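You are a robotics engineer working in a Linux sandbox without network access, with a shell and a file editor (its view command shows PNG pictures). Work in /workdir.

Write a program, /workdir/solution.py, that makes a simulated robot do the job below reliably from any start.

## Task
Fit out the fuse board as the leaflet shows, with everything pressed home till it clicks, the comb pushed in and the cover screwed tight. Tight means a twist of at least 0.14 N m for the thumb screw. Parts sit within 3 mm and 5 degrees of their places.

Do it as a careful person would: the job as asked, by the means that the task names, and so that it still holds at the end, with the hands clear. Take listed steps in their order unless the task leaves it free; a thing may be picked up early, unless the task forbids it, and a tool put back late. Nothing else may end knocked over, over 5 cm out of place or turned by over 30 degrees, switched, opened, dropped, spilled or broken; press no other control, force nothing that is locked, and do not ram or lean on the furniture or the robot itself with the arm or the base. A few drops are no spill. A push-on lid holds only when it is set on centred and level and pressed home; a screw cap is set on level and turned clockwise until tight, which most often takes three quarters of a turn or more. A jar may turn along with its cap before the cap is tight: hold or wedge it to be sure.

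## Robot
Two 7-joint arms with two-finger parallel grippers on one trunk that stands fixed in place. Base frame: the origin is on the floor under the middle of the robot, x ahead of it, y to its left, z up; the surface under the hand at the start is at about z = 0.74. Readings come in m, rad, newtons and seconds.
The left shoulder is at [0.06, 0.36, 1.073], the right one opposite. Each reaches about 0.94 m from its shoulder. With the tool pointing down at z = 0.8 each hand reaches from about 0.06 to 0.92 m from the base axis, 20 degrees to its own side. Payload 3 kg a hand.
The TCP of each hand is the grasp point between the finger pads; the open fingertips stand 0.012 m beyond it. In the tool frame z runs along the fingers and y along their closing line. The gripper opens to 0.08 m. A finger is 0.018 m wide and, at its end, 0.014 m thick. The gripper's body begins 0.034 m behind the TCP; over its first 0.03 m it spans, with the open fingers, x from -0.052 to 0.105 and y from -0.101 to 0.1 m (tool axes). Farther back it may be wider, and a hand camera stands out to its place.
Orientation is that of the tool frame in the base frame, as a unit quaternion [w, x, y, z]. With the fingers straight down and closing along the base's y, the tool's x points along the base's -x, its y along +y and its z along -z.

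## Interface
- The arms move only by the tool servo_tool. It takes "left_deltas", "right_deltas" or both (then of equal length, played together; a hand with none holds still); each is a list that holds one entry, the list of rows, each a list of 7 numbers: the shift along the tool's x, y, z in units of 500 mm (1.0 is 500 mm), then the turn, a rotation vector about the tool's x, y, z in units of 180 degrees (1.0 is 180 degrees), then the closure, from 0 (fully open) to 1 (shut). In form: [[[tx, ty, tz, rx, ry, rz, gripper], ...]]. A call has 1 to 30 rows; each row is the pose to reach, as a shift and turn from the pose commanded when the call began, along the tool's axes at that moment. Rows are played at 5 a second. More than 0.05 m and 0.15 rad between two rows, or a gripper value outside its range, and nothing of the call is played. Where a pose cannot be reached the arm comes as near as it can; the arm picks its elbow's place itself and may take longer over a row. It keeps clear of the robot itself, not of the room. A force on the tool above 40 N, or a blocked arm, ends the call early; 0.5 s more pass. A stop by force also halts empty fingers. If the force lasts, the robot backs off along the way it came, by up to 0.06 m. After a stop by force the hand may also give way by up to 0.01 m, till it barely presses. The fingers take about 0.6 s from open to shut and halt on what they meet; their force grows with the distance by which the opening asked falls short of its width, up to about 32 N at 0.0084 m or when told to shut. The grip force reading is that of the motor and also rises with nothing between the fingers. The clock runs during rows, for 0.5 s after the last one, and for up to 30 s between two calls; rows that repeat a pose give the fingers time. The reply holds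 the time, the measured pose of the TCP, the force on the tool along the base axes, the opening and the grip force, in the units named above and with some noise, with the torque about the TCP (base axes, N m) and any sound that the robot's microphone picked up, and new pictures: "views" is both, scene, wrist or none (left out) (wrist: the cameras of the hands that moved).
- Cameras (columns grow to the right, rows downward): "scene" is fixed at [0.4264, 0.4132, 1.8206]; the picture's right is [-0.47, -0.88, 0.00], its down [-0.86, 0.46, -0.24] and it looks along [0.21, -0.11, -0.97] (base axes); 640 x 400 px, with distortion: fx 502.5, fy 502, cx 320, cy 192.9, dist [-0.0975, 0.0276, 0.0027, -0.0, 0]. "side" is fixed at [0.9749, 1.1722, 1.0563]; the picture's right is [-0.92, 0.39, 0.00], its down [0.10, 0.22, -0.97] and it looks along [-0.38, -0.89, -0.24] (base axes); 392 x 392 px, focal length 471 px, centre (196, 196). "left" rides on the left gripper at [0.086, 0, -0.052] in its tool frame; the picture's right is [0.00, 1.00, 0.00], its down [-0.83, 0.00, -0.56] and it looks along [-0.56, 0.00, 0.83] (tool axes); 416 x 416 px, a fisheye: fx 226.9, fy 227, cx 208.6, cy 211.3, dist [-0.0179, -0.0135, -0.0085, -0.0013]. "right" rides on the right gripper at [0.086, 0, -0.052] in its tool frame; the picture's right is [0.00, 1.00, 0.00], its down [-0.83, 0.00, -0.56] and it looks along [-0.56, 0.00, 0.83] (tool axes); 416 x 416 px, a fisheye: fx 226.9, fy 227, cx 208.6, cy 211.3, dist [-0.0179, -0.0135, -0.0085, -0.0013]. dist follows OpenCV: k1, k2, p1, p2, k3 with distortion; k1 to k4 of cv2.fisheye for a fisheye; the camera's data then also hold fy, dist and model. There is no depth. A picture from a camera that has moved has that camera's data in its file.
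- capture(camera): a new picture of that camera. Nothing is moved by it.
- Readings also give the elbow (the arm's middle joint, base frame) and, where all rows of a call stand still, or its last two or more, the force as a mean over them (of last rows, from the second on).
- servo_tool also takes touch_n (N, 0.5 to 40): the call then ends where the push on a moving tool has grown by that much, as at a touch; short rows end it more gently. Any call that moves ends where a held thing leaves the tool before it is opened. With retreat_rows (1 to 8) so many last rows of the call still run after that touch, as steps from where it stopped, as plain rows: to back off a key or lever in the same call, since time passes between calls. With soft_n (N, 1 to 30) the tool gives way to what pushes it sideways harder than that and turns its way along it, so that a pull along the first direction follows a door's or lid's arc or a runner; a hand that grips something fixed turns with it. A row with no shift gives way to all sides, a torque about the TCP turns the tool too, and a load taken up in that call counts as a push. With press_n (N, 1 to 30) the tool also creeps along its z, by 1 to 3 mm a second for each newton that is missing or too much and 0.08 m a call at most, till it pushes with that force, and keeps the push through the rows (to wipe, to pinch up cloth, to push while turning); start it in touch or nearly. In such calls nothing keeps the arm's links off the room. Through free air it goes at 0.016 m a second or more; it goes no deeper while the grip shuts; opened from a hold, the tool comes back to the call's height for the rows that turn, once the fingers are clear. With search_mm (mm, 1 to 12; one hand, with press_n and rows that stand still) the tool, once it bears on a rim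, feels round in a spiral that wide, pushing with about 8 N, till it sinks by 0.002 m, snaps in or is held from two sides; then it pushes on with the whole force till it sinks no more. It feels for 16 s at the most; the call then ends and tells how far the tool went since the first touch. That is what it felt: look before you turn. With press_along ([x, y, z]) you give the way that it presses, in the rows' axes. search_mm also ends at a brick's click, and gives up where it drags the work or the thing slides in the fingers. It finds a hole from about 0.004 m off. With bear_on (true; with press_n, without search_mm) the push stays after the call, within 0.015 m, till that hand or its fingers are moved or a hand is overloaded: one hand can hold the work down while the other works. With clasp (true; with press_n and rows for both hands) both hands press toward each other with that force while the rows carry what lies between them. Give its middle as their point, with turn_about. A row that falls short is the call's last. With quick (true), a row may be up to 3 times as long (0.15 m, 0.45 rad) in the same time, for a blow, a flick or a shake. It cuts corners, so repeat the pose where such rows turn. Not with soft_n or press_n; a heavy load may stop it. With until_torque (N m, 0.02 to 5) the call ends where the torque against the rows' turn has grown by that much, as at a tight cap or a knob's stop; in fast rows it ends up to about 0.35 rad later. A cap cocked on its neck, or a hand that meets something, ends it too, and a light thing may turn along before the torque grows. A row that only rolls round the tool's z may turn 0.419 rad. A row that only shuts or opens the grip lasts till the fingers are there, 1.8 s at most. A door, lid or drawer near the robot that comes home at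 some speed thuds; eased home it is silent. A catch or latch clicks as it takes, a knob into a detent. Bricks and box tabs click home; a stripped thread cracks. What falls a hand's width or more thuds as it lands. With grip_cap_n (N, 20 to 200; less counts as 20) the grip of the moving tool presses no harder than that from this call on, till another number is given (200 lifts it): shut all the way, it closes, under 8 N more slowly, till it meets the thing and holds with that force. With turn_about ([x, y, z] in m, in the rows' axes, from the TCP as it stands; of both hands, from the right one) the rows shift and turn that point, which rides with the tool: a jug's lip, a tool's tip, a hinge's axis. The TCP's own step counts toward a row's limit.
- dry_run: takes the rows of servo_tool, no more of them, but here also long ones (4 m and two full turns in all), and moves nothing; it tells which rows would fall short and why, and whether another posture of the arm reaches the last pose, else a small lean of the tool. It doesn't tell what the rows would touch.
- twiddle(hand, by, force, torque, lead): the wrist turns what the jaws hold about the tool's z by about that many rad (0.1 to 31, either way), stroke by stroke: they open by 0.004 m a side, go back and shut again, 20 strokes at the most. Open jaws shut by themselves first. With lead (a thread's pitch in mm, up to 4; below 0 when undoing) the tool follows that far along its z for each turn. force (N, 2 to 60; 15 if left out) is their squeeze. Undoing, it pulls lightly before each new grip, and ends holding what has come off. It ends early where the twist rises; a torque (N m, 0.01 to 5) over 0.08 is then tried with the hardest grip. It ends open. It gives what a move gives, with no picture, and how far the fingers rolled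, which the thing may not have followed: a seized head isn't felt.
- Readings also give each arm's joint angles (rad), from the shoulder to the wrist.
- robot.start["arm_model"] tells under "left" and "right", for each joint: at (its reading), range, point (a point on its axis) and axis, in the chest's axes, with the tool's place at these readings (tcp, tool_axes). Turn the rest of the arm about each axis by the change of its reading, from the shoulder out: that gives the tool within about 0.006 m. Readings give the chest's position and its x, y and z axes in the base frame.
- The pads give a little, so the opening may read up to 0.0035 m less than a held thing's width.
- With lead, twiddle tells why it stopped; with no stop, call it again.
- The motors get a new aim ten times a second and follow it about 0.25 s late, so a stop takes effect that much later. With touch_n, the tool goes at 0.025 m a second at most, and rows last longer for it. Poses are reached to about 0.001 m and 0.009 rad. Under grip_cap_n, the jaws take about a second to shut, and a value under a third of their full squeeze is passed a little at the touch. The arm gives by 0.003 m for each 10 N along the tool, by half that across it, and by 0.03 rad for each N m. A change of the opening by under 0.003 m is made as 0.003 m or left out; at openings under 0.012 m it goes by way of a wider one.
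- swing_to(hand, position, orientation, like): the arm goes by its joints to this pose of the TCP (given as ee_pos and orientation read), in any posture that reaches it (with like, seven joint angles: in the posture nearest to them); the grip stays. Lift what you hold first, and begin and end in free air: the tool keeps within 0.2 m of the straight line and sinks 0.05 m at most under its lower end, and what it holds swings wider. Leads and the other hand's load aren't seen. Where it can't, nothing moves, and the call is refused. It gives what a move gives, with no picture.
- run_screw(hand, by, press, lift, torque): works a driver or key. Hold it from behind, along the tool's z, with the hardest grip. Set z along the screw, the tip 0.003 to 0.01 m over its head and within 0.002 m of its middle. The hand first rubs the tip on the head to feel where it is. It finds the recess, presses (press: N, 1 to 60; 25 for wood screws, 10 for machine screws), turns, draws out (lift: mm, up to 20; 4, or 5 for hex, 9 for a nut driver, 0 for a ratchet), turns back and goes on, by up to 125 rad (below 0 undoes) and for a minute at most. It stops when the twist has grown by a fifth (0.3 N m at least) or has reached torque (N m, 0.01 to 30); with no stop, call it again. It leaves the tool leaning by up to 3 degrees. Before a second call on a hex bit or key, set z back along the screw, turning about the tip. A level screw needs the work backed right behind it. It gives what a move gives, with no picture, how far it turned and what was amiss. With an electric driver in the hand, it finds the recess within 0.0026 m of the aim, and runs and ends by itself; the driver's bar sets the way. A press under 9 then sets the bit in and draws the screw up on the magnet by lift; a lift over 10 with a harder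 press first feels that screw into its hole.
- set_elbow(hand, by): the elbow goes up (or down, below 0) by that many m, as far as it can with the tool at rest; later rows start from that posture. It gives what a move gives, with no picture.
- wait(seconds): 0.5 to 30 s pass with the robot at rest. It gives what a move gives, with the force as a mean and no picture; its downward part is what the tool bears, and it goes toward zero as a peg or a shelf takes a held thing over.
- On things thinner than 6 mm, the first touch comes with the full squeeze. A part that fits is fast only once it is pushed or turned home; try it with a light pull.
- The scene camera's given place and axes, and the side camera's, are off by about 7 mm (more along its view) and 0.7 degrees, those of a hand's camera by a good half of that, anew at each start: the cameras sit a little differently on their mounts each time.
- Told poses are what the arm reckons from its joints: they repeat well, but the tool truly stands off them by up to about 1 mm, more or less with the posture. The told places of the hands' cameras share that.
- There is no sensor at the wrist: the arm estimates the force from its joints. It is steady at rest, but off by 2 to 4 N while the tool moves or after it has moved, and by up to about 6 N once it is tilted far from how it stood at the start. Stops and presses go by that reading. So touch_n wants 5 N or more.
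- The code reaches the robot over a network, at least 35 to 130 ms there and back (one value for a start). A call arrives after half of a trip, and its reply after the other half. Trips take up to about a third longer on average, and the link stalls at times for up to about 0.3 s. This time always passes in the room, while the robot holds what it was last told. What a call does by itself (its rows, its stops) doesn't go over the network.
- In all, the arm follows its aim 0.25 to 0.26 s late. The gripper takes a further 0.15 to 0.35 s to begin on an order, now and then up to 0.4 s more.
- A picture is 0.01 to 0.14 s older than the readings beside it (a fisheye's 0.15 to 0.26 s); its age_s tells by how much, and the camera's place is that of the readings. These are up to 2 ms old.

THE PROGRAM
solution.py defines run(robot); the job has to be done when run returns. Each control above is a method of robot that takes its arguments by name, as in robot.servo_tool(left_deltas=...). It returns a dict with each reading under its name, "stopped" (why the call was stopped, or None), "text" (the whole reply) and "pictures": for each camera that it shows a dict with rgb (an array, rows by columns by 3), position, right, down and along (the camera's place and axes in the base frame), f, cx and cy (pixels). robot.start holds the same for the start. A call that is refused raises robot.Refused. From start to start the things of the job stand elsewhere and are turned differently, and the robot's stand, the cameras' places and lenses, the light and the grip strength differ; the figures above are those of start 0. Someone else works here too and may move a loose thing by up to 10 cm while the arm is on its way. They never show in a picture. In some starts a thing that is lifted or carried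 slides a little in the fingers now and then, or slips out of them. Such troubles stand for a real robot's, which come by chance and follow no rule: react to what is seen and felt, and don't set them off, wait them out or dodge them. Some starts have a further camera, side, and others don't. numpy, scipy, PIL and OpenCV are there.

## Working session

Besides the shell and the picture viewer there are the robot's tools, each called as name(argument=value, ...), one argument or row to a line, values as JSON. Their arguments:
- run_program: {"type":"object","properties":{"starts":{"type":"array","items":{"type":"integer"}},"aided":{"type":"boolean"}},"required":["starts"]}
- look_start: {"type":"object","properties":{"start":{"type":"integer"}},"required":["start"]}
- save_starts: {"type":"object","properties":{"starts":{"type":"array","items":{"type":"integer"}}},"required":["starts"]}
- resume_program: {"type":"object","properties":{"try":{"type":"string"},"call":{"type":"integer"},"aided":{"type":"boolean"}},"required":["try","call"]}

Start 0 reads:
clock: 0.0
left_ee_pos: [0.4852, 0.4973, 1.0362]
left_orientation: [0.0, 0.0, 1.0, 0.0]
left_force: [0.0, 0.0, 0.0]
left_ft_torque: [0.0, 0.0, 0.0]
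left_opening: 0.08
left_finger_force: 0.0
left_joint angles: [-0.339, -0.26, 0.024, 2.452, 0.009, 0.949, -0.319]
left_elbow: [0.0589, 0.3581, 1.4001]
right_ee_pos: [0.6361, -0.0251, 1.0152]
right_orientation: [0.0, 0.0, 1.0, 0.0]
right_force: [0.0, 0.0, 0.0]
right_ft_torque: [0.0, 0.0, 0.0]
right_opening: 0.08
right_finger_force: 0.1
right_joint angles: [0.452, 0.408, 0.086, 1.655, -0.038, 1.08, 0.55]
right_elbow: [0.2381, -0.2661, 1.33]
chest position: [0.0, 0.0, 1.0728]
chest axes: [[1.0, 0.0, 0.0], [0.0, 1.0, 0.0], [0.0, 0.0, 1.0]]
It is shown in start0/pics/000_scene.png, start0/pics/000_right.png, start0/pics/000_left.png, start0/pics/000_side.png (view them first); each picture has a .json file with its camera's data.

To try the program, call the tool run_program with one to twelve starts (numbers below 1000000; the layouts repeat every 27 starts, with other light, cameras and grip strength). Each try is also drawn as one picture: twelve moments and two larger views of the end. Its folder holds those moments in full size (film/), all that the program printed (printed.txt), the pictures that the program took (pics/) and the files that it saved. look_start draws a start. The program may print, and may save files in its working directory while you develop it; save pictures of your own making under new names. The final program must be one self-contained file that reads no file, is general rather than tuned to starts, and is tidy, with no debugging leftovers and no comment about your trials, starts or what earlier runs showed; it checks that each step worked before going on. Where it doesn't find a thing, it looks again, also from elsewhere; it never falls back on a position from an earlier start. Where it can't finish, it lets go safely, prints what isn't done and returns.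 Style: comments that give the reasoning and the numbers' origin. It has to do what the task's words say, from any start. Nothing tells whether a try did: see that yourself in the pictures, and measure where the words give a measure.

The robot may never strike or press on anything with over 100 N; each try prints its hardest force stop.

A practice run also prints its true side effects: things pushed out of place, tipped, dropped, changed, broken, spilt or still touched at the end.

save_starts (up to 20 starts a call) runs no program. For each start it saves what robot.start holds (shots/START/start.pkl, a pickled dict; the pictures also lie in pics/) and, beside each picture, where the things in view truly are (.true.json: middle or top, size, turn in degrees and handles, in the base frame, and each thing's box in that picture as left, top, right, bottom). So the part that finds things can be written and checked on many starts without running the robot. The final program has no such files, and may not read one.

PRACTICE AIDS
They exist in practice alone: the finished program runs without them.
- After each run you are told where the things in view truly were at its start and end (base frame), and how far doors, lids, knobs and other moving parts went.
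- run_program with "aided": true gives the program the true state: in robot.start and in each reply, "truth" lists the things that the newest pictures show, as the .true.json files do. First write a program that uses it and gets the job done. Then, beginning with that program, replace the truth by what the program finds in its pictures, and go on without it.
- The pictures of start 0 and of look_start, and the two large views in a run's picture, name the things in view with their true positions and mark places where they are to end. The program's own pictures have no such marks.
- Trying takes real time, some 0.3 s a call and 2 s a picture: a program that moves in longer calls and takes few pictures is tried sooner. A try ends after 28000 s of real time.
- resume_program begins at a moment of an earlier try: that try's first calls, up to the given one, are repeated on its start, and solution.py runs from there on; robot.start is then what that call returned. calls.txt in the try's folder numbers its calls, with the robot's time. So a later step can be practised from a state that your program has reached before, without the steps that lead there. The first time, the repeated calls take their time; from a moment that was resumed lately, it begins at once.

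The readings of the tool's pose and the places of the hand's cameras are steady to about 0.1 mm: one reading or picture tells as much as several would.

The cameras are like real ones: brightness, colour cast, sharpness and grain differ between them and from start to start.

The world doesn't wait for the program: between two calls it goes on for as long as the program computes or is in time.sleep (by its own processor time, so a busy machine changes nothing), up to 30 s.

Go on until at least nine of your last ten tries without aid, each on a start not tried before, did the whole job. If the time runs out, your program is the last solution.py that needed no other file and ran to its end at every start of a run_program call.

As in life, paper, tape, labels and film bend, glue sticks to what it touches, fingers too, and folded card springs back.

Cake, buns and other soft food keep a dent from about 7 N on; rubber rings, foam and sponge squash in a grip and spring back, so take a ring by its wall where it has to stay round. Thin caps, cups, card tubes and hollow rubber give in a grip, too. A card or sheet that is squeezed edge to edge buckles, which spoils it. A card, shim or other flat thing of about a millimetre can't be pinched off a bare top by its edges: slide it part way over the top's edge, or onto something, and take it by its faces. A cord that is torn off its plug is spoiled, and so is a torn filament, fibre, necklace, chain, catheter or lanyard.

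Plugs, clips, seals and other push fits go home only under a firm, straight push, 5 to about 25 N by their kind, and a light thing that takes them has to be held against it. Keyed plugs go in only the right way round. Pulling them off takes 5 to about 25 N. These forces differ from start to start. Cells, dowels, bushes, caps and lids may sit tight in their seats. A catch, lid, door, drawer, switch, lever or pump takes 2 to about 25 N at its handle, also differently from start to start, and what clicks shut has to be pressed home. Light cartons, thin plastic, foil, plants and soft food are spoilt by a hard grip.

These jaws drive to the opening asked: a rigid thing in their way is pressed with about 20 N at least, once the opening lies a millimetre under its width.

```bash
cd /workdir; ls -laR . | head -50; cat start0/pics/*.json; nproc; free -g; python3 -V; pip list 2>/dev/null
```

```text
.:
total 16
drwxr-xr-x  4 agent agent 4096 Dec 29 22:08 .
drwxr-xr-x 22 root  root  4096 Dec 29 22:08 ..
drwxr-xr-x  2 agent agent 4096 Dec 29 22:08 pics
drwxr-xr-x  3 agent agent 4096 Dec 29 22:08 start0

./pics:
total 8
drwxr-xr-x 2 agent agent 4096 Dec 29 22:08 .
drwxr-xr-x 4 agent agent 4096 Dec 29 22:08 ..

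./start0:
total 12
drwxr-xr-x 3 agent agent 4096 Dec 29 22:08 .
drwxr-xr-x 4 agent agent 4096 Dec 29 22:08 ..
drwxr-xr-x 2 agent agent 4096 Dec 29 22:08 pics

./start0/pics:
total 1248
drwxr-xr-x 2 agent agent   4096 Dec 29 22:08 .
drwxr-xr-x 3 agent agent   4096 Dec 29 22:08 ..
-rw-r--r-- 1 agent agent    275 Jan  1  1970 000_left.json
-rw-r--r-- 1 agent agent 268850 Jan  1  1970 000_left.png
-rw-r--r-- 1 agent agent    275 Jan  1  1970 000_right.json
-rw-r--r-- 1 agent agent 285122 Jan  1  1970 000_right.png
-rw-r--r-- 1 agent agent    275 Jan  1  1970 000_scene.json
-rw-r--r-- 1 agent agent 422783 Jan  1  1970 000_scene.png
-rw-r--r-- 1 agent agent    198 Jan  1  1970 000_side.json
-rw-r--r-- 1 agent agent 267826 Jan  1  1970 000_side.png
{"position": [0.3989, 0.4973, 1.0886], "right": [0.0012, 1.0, -0.0021], "down": [0.8267, 0.0002, 0.5626], "along": [0.5626, -0.0023, -0.8267], "f": 226.9, "cx": 208.6, "cy": 211.3, "fy": 227.0, "dist": [-0.0179, -0.0135, -0.0085, -0.0013], "model": "fisheye", "age_s": 0.203}{"position": [0.5495, -0.0249, 1.0679], "right": [0.0005, 1.0, -0.002], "down": [0.8271, 0.0007, 0.5621], "along": [0.5621, -0.0019, -0.8271], "f": 226.9, "cx": 208.6, "cy": 211.3, "fy": 227.0, "dist": [-0.0179, -0.0135, -0.0085, -0.0013], "model": "fisheye", "age_s": 0.226}{"position": [0.4264, 0.4132, 1.8206], "right": [-0.4709, -0.8822, 0.0], "down": [-0.8572, 0.4575, -0.2363], "along": [0.2085, -0.1113, -0.9717], "f": 502.5, "cx": 320.0, "cy": 192.9, "fy": 502.0, "dist": [-0.0975, 0.0276, 0.0027, -0.0, 0], "model": "radial", "age_s": 0.027}{"position": [0.9749, 1.1722, 1.0563], "right": [-0.9195, 0.3931, 0.0], "down": [0.0961, 0.2247, -0.9697], "along": [-0.3812, -0.8916, -0.2444], "f": 471.2, "cx": 196.0, "cy": 196.0, "age_s": 0.044}2
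               total        used        free      shared  buff/cache   available
Mem:               3           0           3           0           0           3
Swap:              0           0           0
Python 3.13.15
```

View /workdir/start0/pics/000_scene.png

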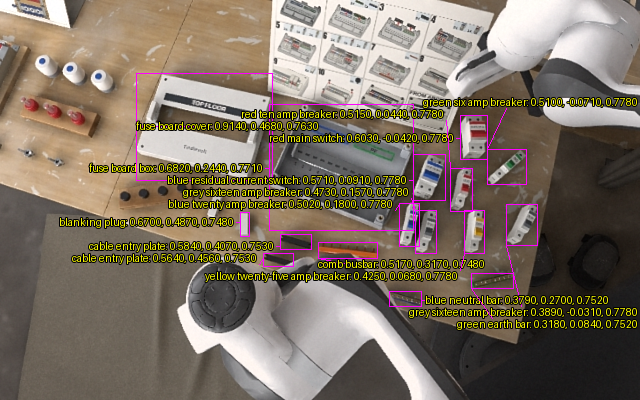

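View /workdir/start0/pics/000_right.png

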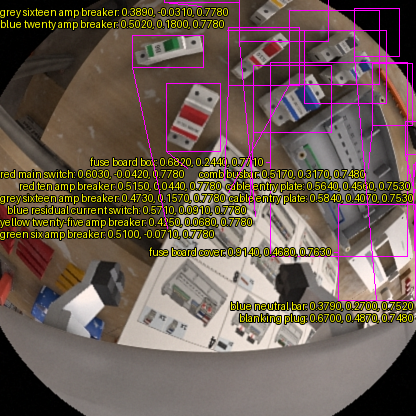

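View /workdir/start0/pics/000_left.png

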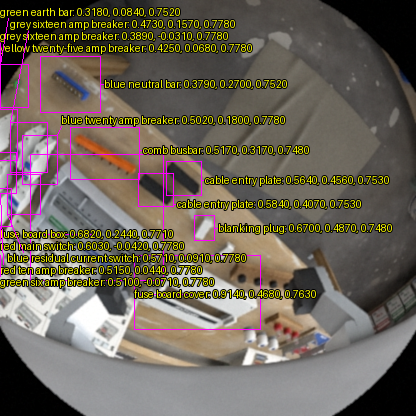

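View /workdir/start0/pics/000_side.png

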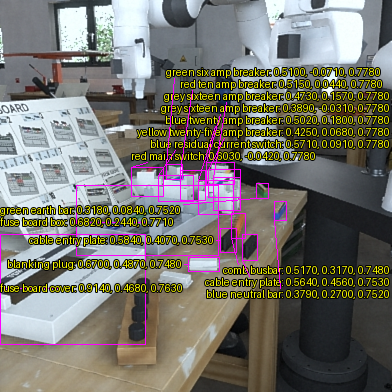

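save_starts(
  starts=[0,1,2,3,4,5,6,7,8,9,10,11,12,13,14,15,16,17,18,19],
)

```text
shots/0: start.pkl, pics/000_scene.true.json, pics/000_right.true.json, pics/000_left.true.json, pics/000_side.true.json
shots/1: start.pkl, pics/000_scene.true.json, pics/000_right.true.json, pics/000_left.true.json, pics/000_side.true.json
shots/2: start.pkl, pics/000_scene.true.json, pics/000_right.true.json, pics/000_left.true.json, pics/000_side.true.json
shots/3: start.pkl, pics/000_scene.true.json, pics/000_right.true.json, pics/000_left.true.json, pics/000_side.true.json
shots/4: start.pkl, pics/000_scene.true.json, pics/000_right.true.json, pics/000_left.true.json, pics/000_side.true.json
shots/5: start.pkl, pics/000_scene.true.json, pics/000_right.true.json, pics/000_left.true.json, pics/000_side.true.json
shots/6: start.pkl, pics/000_scene.true.json, pics/000_right.true.json, pics/000_left.true.json, pics/000_side.true.json
shots/7: start.pkl, pics/000_scene.true.json, pics/000_right.true.json, pics/000_left.true.json, pics/000_side.true.json
shots/8: start.pkl, pics/000_scene.true.json, pics/000_right.true.json, pics/000_left.true.json, pics/000_side.true.json
shots/9: start.pkl, pics/000_scene.true.json, pics/000_right.true.json, pics/000_left.true.json, pics/000_side.true.json
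shots/10: start.pkl, pics/000_scene.true.json, pics/000_right.true.json, pics/000_left.true.json, pics/000_side.true.json
shots/11: start.pkl, pics/000_scene.true.json, pics/000_right.true.json, pics/000_left.true.json, pics/000_side.true.json
shots/12: start.pkl, pics/000_scene.true.json, pics/000_right.true.json, pics/000_left.true.json, pics/000_side.true.json
shots/13: start.pkl, pics/000_scene.true.json, pics/000_right.true.json, pics/000_left.true.json, pics/000_side.true.json
shots/14: start.pkl, pics/000_scene.true.json, pics/000_right.true.json, pics/000_left.true.json, pics/000_side.true.json
shots/15: start.pkl, pics/000_scene.true.json, pics/000_right.true.json, pics/000_left.true.json, pics/000_side.true.json
shots/16: start.pkl, pics/000_scene.true.json, pics/000_right.true.json, pics/000_left.true.json, pics/000_side.true.json
shots/17: start.pkl, pics/000_scene.true.json, pics/000_right.true.json, pics/000_left.true.json, pics/000_side.true.json
shots/18: start.pkl, pics/000_scene.true.json, pics/000_right.true.json, pics/000_left.true.json, pics/000_side.true.json
shots/19: start.pkl, pics/000_scene.true.json, pics/000_right.true.json, pics/000_left.true.json, pics/000_side.true.json
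```

```bash
cd /workdir; ls -R shots | head -40; ls pics | head; python3 -c "
import cv2, numpy, scipy, PIL; print(cv2.__version__, numpy.__version__, scipy.__version__, PIL.__version__)"; python3 -c "import matplotlib; print(matplotlib.__version__)"; python3 -c "import sklearn"; python3 -c "import torch"; which gcc g++ cc; df -h /workdir
```

```text
shots:
0
1
10
11
12
13
14
15
16
17
18
19
2
3
4
5
6
7
8
9

shots/0:
pics
start.pkl

shots/0/pics:
000_left.json
000_left.png
000_left.true.json
000_right.json
000_right.png
000_right.true.json
000_scene.json
000_scene.png
000_scene.true.json
000_side.json
000_side.png
000_side.true.json

4.12.0 2.3.5 1.16.1 12.3.0
Filesystem      Size  Used Avail Use% Mounted on
/dev/vda        252G  1.4G   80G   2% /Traceback (most recent call last):
  File "<string>", line 1, in <module>
    import matplotlib; print(matplotlib.__version__)
    ^^^^^^^^^^^^^^^^^
ModuleNotFoundError: No module named 'matplotlib'
Traceback (most recent call last):
  File "<string>", line 1, in <module>
    import sklearn
ModuleNotFoundError: No module named 'sklearn'
Traceback (most recent call last):
  File "<string>", line 1, in <module>
    import torch
ModuleNotFoundError: No module named 'torch'
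which: no gcc in (/usr/local/sbin:/usr/local/bin:/usr/sbin:/usr/bin:/sbin:/bin)
which: no g++ in (/usr/local/sbin:/usr/local/bin:/usr/sbin:/usr/bin:/sbin:/bin)
which: no cc in (/usr/local/sbin:/usr/local/bin:/usr/sbin:/usr/bin:/sbin:/bin)
```

save_starts(
  starts=[20,21,22,23,24,25,26,27,28,29,30,31,32,33,34,35,36,37,38,39],
)

```text
shots/20: start.pkl, pics/000_scene.true.json, pics/000_right.true.json, pics/000_left.true.json, pics/000_side.true.json
shots/21: start.pkl, pics/000_scene.true.json, pics/000_right.true.json, pics/000_left.true.json, pics/000_side.true.json
shots/22: start.pkl, pics/000_scene.true.json, pics/000_right.true.json, pics/000_left.true.json, pics/000_side.true.json
shots/23: start.pkl, pics/000_scene.true.json, pics/000_right.true.json, pics/000_left.true.json, pics/000_side.true.json
shots/24: start.pkl, pics/000_scene.true.json, pics/000_right.true.json, pics/000_left.true.json, pics/000_side.true.json
shots/25: start.pkl, pics/000_scene.true.json, pics/000_right.true.json, pics/000_left.true.json, pics/000_side.true.json
shots/26: start.pkl, pics/000_scene.true.json, pics/000_right.true.json, pics/000_left.true.json, pics/000_side.true.json
shots/27: start.pkl, pics/000_scene.true.json, pics/000_right.true.json, pics/000_left.true.json, pics/000_side.true.json
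shots/28: start.pkl, pics/000_scene.true.json, pics/000_right.true.json, pics/000_left.true.json, pics/000_side.true.json
shots/29: start.pkl, pics/000_scene.true.json, pics/000_right.true.json, pics/000_left.true.json, pics/000_side.true.json
shots/30: start.pkl, pics/000_scene.true.json, pics/000_right.true.json, pics/000_left.true.json, pics/000_side.true.json
shots/31: start.pkl, pics/000_scene.true.json, pics/000_right.true.json, pics/000_left.true.json, pics/000_side.true.json
shots/32: start.pkl, pics/000_scene.true.json, pics/000_right.true.json, pics/000_left.true.json, pics/000_side.true.json
shots/33: start.pkl, pics/000_scene.true.json, pics/000_right.true.json, pics/000_left.true.json, pics/000_side.true.json
shots/34: start.pkl, pics/000_scene.true.json, pics/000_right.true.json, pics/000_left.true.json, pics/000_side.true.json
shots/35: start.pkl, pics/000_scene.true.json, pics/000_right.true.json, pics/000_left.true.json, pics/000_side.true.json
shots/36: start.pkl, pics/000_scene.true.json, pics/000_right.true.json, pics/000_left.true.json, pics/000_side.true.json
shots/37: start.pkl, pics/000_scene.true.json, pics/000_right.true.json, pics/000_left.true.json, pics/000_side.true.json
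shots/38: start.pkl, pics/000_scene.true.json, pics/000_right.true.json, pics/000_left.true.json, pics/000_side.true.json
shots/39: start.pkl, pics/000_scene.true.json, pics/000_right.true.json, pics/000_left.true.json, pics/000_side.true.json
```

```bash
cd /workdir; cat shots/0/pics/000_scene.true.json; echo; python3 -c "
import pickle
d=pickle.load(open('shots/0/start.pkl','rb'))
for k,v in d.items():
    if k=='pictures':
        for c,p in v.items(): print(c,{a:(b if a!='rgb' else b.shape) for a,b in p.items()})
    else: print(k,':',v)
"
python3 -c "
import cv2
im=cv2.imread('shots/0/pics/000_scene.png')
cv2.imwrite('/tmp/a.png',cv2.resize(im[0:330,120:560],None,fx=3,fy=3,interpolation=cv2.INTER_CUBIC))
"
```

```text
{"time_s": 0.0, "things": [{"name": "fuse board box", "centre": [0.682, 0.244, 0.771], "size": [0.26, 0.19, 0.062], "yaw": -140.0, "tilt": 0, "foot_top_z": [0.74, 0.802], "box": [269, 104, 413, 230]}, {"name": "comb busbar", "centre": [0.517, 0.317, 0.748], "size": [0.124, 0.02, 0.016], "yaw": -125.0, "tilt": 0, "foot_top_z": [0.74, 0.756], "box": [318, 242, 377, 258]}, {"name": "cable entry plate", "centre": [0.564, 0.456, 0.753], "size": [0.064, 0.011, 0.026], "yaw": -135.0, "tilt": 0, "foot_top_z": [0.74, 0.766], "box": [263, 253, 293, 266]}, {"name": "cable entry plate", "centre": [0.584, 0.407, 0.753], "size": [0.064, 0.011, 0.026], "yaw": -134.0, "tilt": 0, "foot_top_z": [0.74, 0.766], "box": [280, 234, 311, 249]}, {"name": "fuse board cover", "centre": [0.914, 0.468, 0.763], "size": [0.26, 0.19, 0.047], "yaw": -132.0, "tilt": 0, "foot_top_z": [0.74, 0.787], "box": [136, 73, 272, 180]}, {"name": "red main switch", "centre": [0.603, -0.042, 0.778], "size": [0.035, 0.082, 0.076], "yaw": -117.0, "tilt": 0, "foot_top_z": [0.74, 0.816], "box": [460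, 115, 487, 159]}, {"name": "blue residual current switch", "centre": [0.571, 0.091, 0.778], "size": [0.035, 0.082, 0.076], "yaw": -140.0, "tilt": 0, "foot_top_z": [0.74, 0.816], "box": [413, 154, 445, 200]}, {"name": "yellow twenty-five amp breaker", "centre": [0.425, 0.068, 0.778], "size": [0.017, 0.082, 0.076], "yaw": -129.0, "tilt": 0, "foot_top_z": [0.74, 0.816], "box": [464, 210, 484, 253]}, {"name": "blue twenty amp breaker", "centre": [0.502, 0.18, 0.778], "size": [0.017, 0.082, 0.076], "yaw": -132.0, "tilt": 0, "foot_top_z": [0.74, 0.816], "box": [399, 203, 419, 246]}, {"name": "grey sixteen amp breaker", "centre": [0.389, -0.031, 0.778], "size": [0.017, 0.082, 0.076], "yaw": -149.0, "tilt": 0, "foot_top_z": [0.74, 0.816], "box": [506, 204, 537, 245]}, {"name": "grey sixteen amp breaker", "centre": [0.473, 0.157, 0.778], "size": [0.017, 0.082, 0.076], "yaw": -135.0, "tilt": 0, "foot_top_z": [0.74, 0.816], "box": [415, 210, 436, 253]}, {"name": "red ten amp breaker", "centre": [0.515, 0.044, 0.778], "size": [0.017, 0.082, 0.076], "yaw": -134.0, "tilt": 0, "foot_top_z": [0.74, 0.816], "box": [450, 168, 472, 211]}, {"name": "green six amp breaker", "centre": [0.51, -0.071, 0.778], "size": [0.017, 0.082, 0.076], "yaw": -169.0, "tilt": 0, "foot_top_z": [0.74, 0.816], "box": [487, 149, 526, 184]}, {"name": "blue neutral bar", "centre": [0.379, 0.27, 0.752], "size": [0.085, 0.012, 0.024], "yaw": -134.0, "tilt": 0, "foot_top_z": [0.74, 0.764], "box": [389, 291, 421, 306]}, {"name": "green earth bar", "centre": [0.318, 0.084, 0.752], "size": [0.085, 0.012, 0.024], "yaw": -106.0, "tilt": 0, "foot_top_z": [0.74, 0.764], "box": [471, 273, 513, 288]}, {"name": "blanking plug", "centre": [0.67, 0.487, 0.748], "size": [0.017, 0.052, 0.017], "yaw": -116.0, "tilt": 0, "foot_top_z":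 [0.74, 0.757], "box": [240, 212, 249, 236]}]}
stopped : None
text : clock: 0.0
left_ee_pos: [0.4852, 0.4973, 1.0362]
left_orientation: [0.0, 0.0, 1.0, 0.0]
left_force: [0.0, 0.0, 0.0]
left_ft_torque: [0.0, 0.0, 0.0]
left_opening: 0.08
left_finger_force: 0.0
left_joint angles: [-0.339, -0.26, 0.024, 2.452, 0.009, 0.949, -0.319]
left_elbow: [0.0589, 0.3581, 1.4001]
right_ee_pos: [0.6361, -0.0251, 1.0152]
right_orientation: [0.0, 0.0, 1.0, 0.0]
right_force: [0.0, 0.0, 0.0]
right_ft_torque: [0.0, 0.0, 0.0]
right_opening: 0.08
right_finger_force: 0.1
right_joint angles: [0.452, 0.408, 0.086, 1.655, -0.038, 1.08, 0.55]
right_elbow: [0.2381, -0.2661, 1.33]
chest position: [0.0, 0.0, 1.0728]
chest axes: [[1.0, 0.0, 0.0], [0.0, 1.0, 0.0], [0.0, 0.0, 1.0]]
clock : 0.0
left_ee_pos : [0.4852, 0.4973, 1.0362]
left_orientation : [0.0, 0.0, 1.0, 0.0]
left_force : [0.0, 0.0, 0.0]
left_ft_torque : [0.0, 0.0, 0.0]
left_opening : 0.08
left_finger_force : 0.0
left_joint angles : [-0.339, -0.26, 0.024, 2.452, 0.009, 0.949, -0.319]
left_elbow : [0.0589, 0.3581, 1.4001]
right_ee_pos : [0.6361, -0.0251, 1.0152]
right_orientation : [0.0, 0.0, 1.0, 0.0]
right_force : [0.0, 0.0, 0.0]
right_ft_torque : [0.0, 0.0, 0.0]
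right_opening : 0.08
right_finger_force : 0.1
right_joint angles : [0.452, 0.408, 0.086, 1.655, -0.038, 1.08, 0.55]
right_elbow : [0.2381, -0.2661, 1.33]
chest position : [0.0, 0.0, 1.0728]
chest axes : [[1.0, 0.0, 0.0], [0.0, 1.0, 0.0], [0.0, 0.0, 1.0]]
scene {'position': array([0.4264, 0.4132, 1.8206]), 'right': array([-0.4709, -0.8822,  0.    ]), 'down': array([-0.8572,  0.4575, -0.2363]), 'along': array([ 0.2085, -0.1113, -0.9717]), 'f': 502.5, 'cx': 320.0, 'cy': 192.9, 'fy': 502.0, 'dist': array([-0.0975,  0.0276,  0.0027, -0.    ,  0.    ]), 'model': 'radial', 'age_s': 0.027, 'rgb': (400, 640, 3)}
right {'position': array([ 0.5495, -0.0249,  1.0679]), 'right': array([ 5.e-04,  1.e+00, -2.e-03]), 'down': array([8.271e-01, 7.000e-04, 5.621e-01]), 'along': array([ 0.5621, -0.0019, -0.8271]), 'f': 226.9, 'cx': 208.6, 'cy': 211.3, 'fy': 227.0, 'dist': array([-0.0179, -0.0135, -0.0085, -0.0013]), 'model': 'fisheye', 'age_s': 0.226, 'rgb': (416, 416, 3)}
left {'position': array([0.3989, 0.4973, 1.0886]), 'right': array([ 0.0012,  1.    , -0.0021]), 'down': array([8.267e-01, 2.000e-04, 5.626e-01]), 'along': array([ 0.5626, -0.0023, -0.8267]), 'f': 226.9, 'cx': 208.6, 'cy': 211.3, 'fy': 227.0, 'dist': array([-0.0179, -0.0135, -0.0085, -0.0013]), 'model': 'fisheye', 'age_s': 0.203, 'rgb': (416, 416, 3)}
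side {'position': array([0.9749, 1.1722, 1.0563]), 'right': array([-0.9195,  0.3931,  0.    ]), 'down': array([ 0.0961,  0.2247, -0.9697]), 'along': array([-0.3812, -0.8916, -0.2444]), 'f': 471.2, 'cx': 196.0, 'cy': 196.0, 'age_s': 0.044, 'rgb': (392, 392, 3)}
arm_model : {'left': {'at': [-0.33824, -0.2597, 0.02496, 2.45166, 0.00803, 0.94946, -0.31922], 'range': [[-2.86234, 2.86234], [-1.72788, 1.72788], [-2.86234, 2.86234], [0.10472, 3.03687], [-2.86234, 2.86234], [-0.57596, 3.12414], [-3.64774, 2.07694]], 'point': [[0.06, 0.36, 0.0], [0.06, 0.36, 0.0], [-0.0166, 0.3331, 0.3054], [0.0593, 0.3576, 0.3266], [0.4016, 0.4699, 0.1702], [0.4016, 0.4699, 0.1702], [0.4852, 0.4974, 0.0632]], 'axis': [[0.0, 0.0, -1.0], [-0.3319, 0.9433, 0.0], [0.2423, 0.0852, -0.9664], [-0.309, 0.951, 0.0064], [-0.7723, -0.2548, 0.582], [-0.3134, 0.9496, -0.0001], [-0.0003, 0.0, 1.0]], 'slides': [False, False, False, False, False, False, False], 'tcp': [0.4853, 0.4974, -0.0368], 'tool_axes': [[-1.0, 0.0005, -0.0003], [0.0005, 1.0, 0.0], [0.0003, 0.0, -1.0]]}, 'right': {'at': [0.45256, 0.40823, 0.08604, 1.65527, -0.03822, 1.08018, 0.54943], 'range': [[-2.86234, 2.86234], [-1.72788, 1.72788], [-2.86234, 2.86234], [0.10472, 3.03687], [-2.86234, 2.86234], [-0.57596, 3.12414], [-3.64774, 2.07694]], 'point': [[0.06, -0.36, 0.0], [0.06, -0.36, 0.0], [0.1728, -0.3052, 0.29], [0.2376, -0.2658, 0.2574], [0.5611, -0.0712, 0.1491], [0.5611, -0.0712, 0.1491], [0.6361, -0.0253, 0.0421]], 'axis': [[0.0, 0.0, 1.0], [-0.4372, 0.8993, 0.0], [0.357, 0.1736, 0.9178], [-0.5066, 0.8615, 0.0341], [0.7519, 0.4608, -0.4714], [-0.5224, 0.8527, 0.0004], [-0.0005, 0.0002, -1.0]], 'slides': [False, False, False, False, False, False, False], 'tcp': [0.636, -0.0252, -0.0579], 'tool_axes': [[-1.0, -0.0001, 0.0005], [-0.0001, 1.0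, 0.0002], [-0.0005, 0.0002, -1.0]]}}
```

View /tmp/a.png

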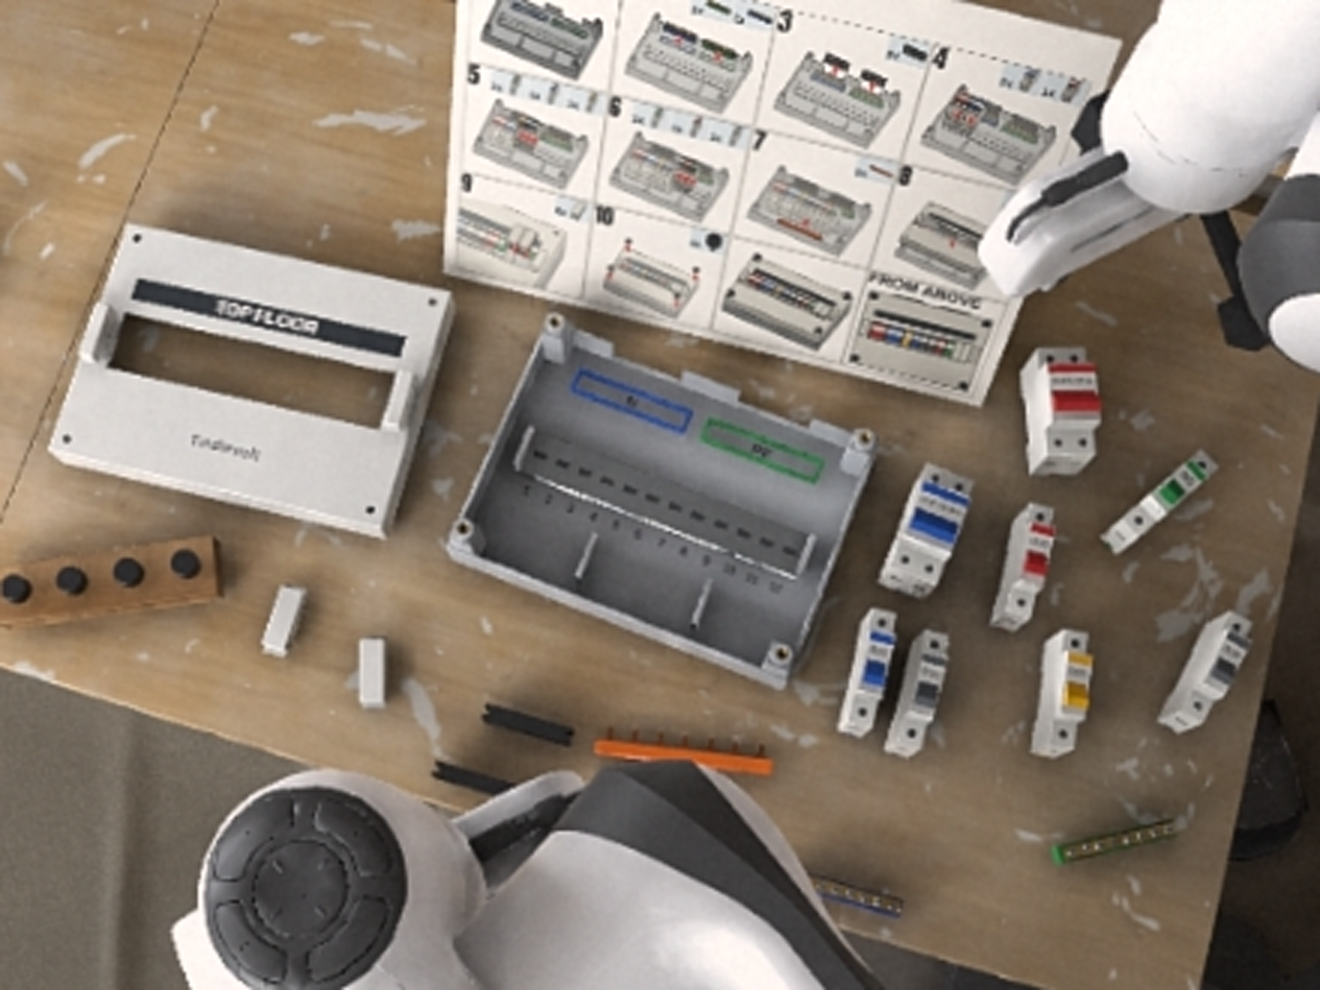

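```bash
cd /workdir; mkdir -p dev; cat > dev/mont.py <<'E'
import cv2,numpy as np,sys
def mont(ims,cols,out=None,labels=None):
    h=max(i.shape[0] for i in ims); w=max(i.shape[1] for i in ims)
    rows=(len(ims)+cols-1)//cols
    M=np.zeros((rows*h,cols*w,3),np.uint8)
    for k,i in enumerate(ims):
        i=i.copy()
        if i.ndim==2: i=cv2.cvtColor(i,cv2.COLOR_GRAY2BGR)
        if labels: cv2.putText(i,str(labels[k]),(4,18),0,0.6,(0,255,255),2)
        M[k//cols*h:k//cols*h+i.shape[0],k%cols*w:k%cols*w+i.shape[1]]=i
    if out: cv2.imwrite(out,M)
    return M
E
python3 -c "
import sys; sys.path.insert(0,'dev')
from mont import *
for j in range(3):
    r=range(j*9,j*9+9)
    mont([cv2.imread(f'shots/{s}/pics/000_scene.png') for s in r],3,f'/tmp/m{j}.png',list(r))
"
```

```text
(no output)
```

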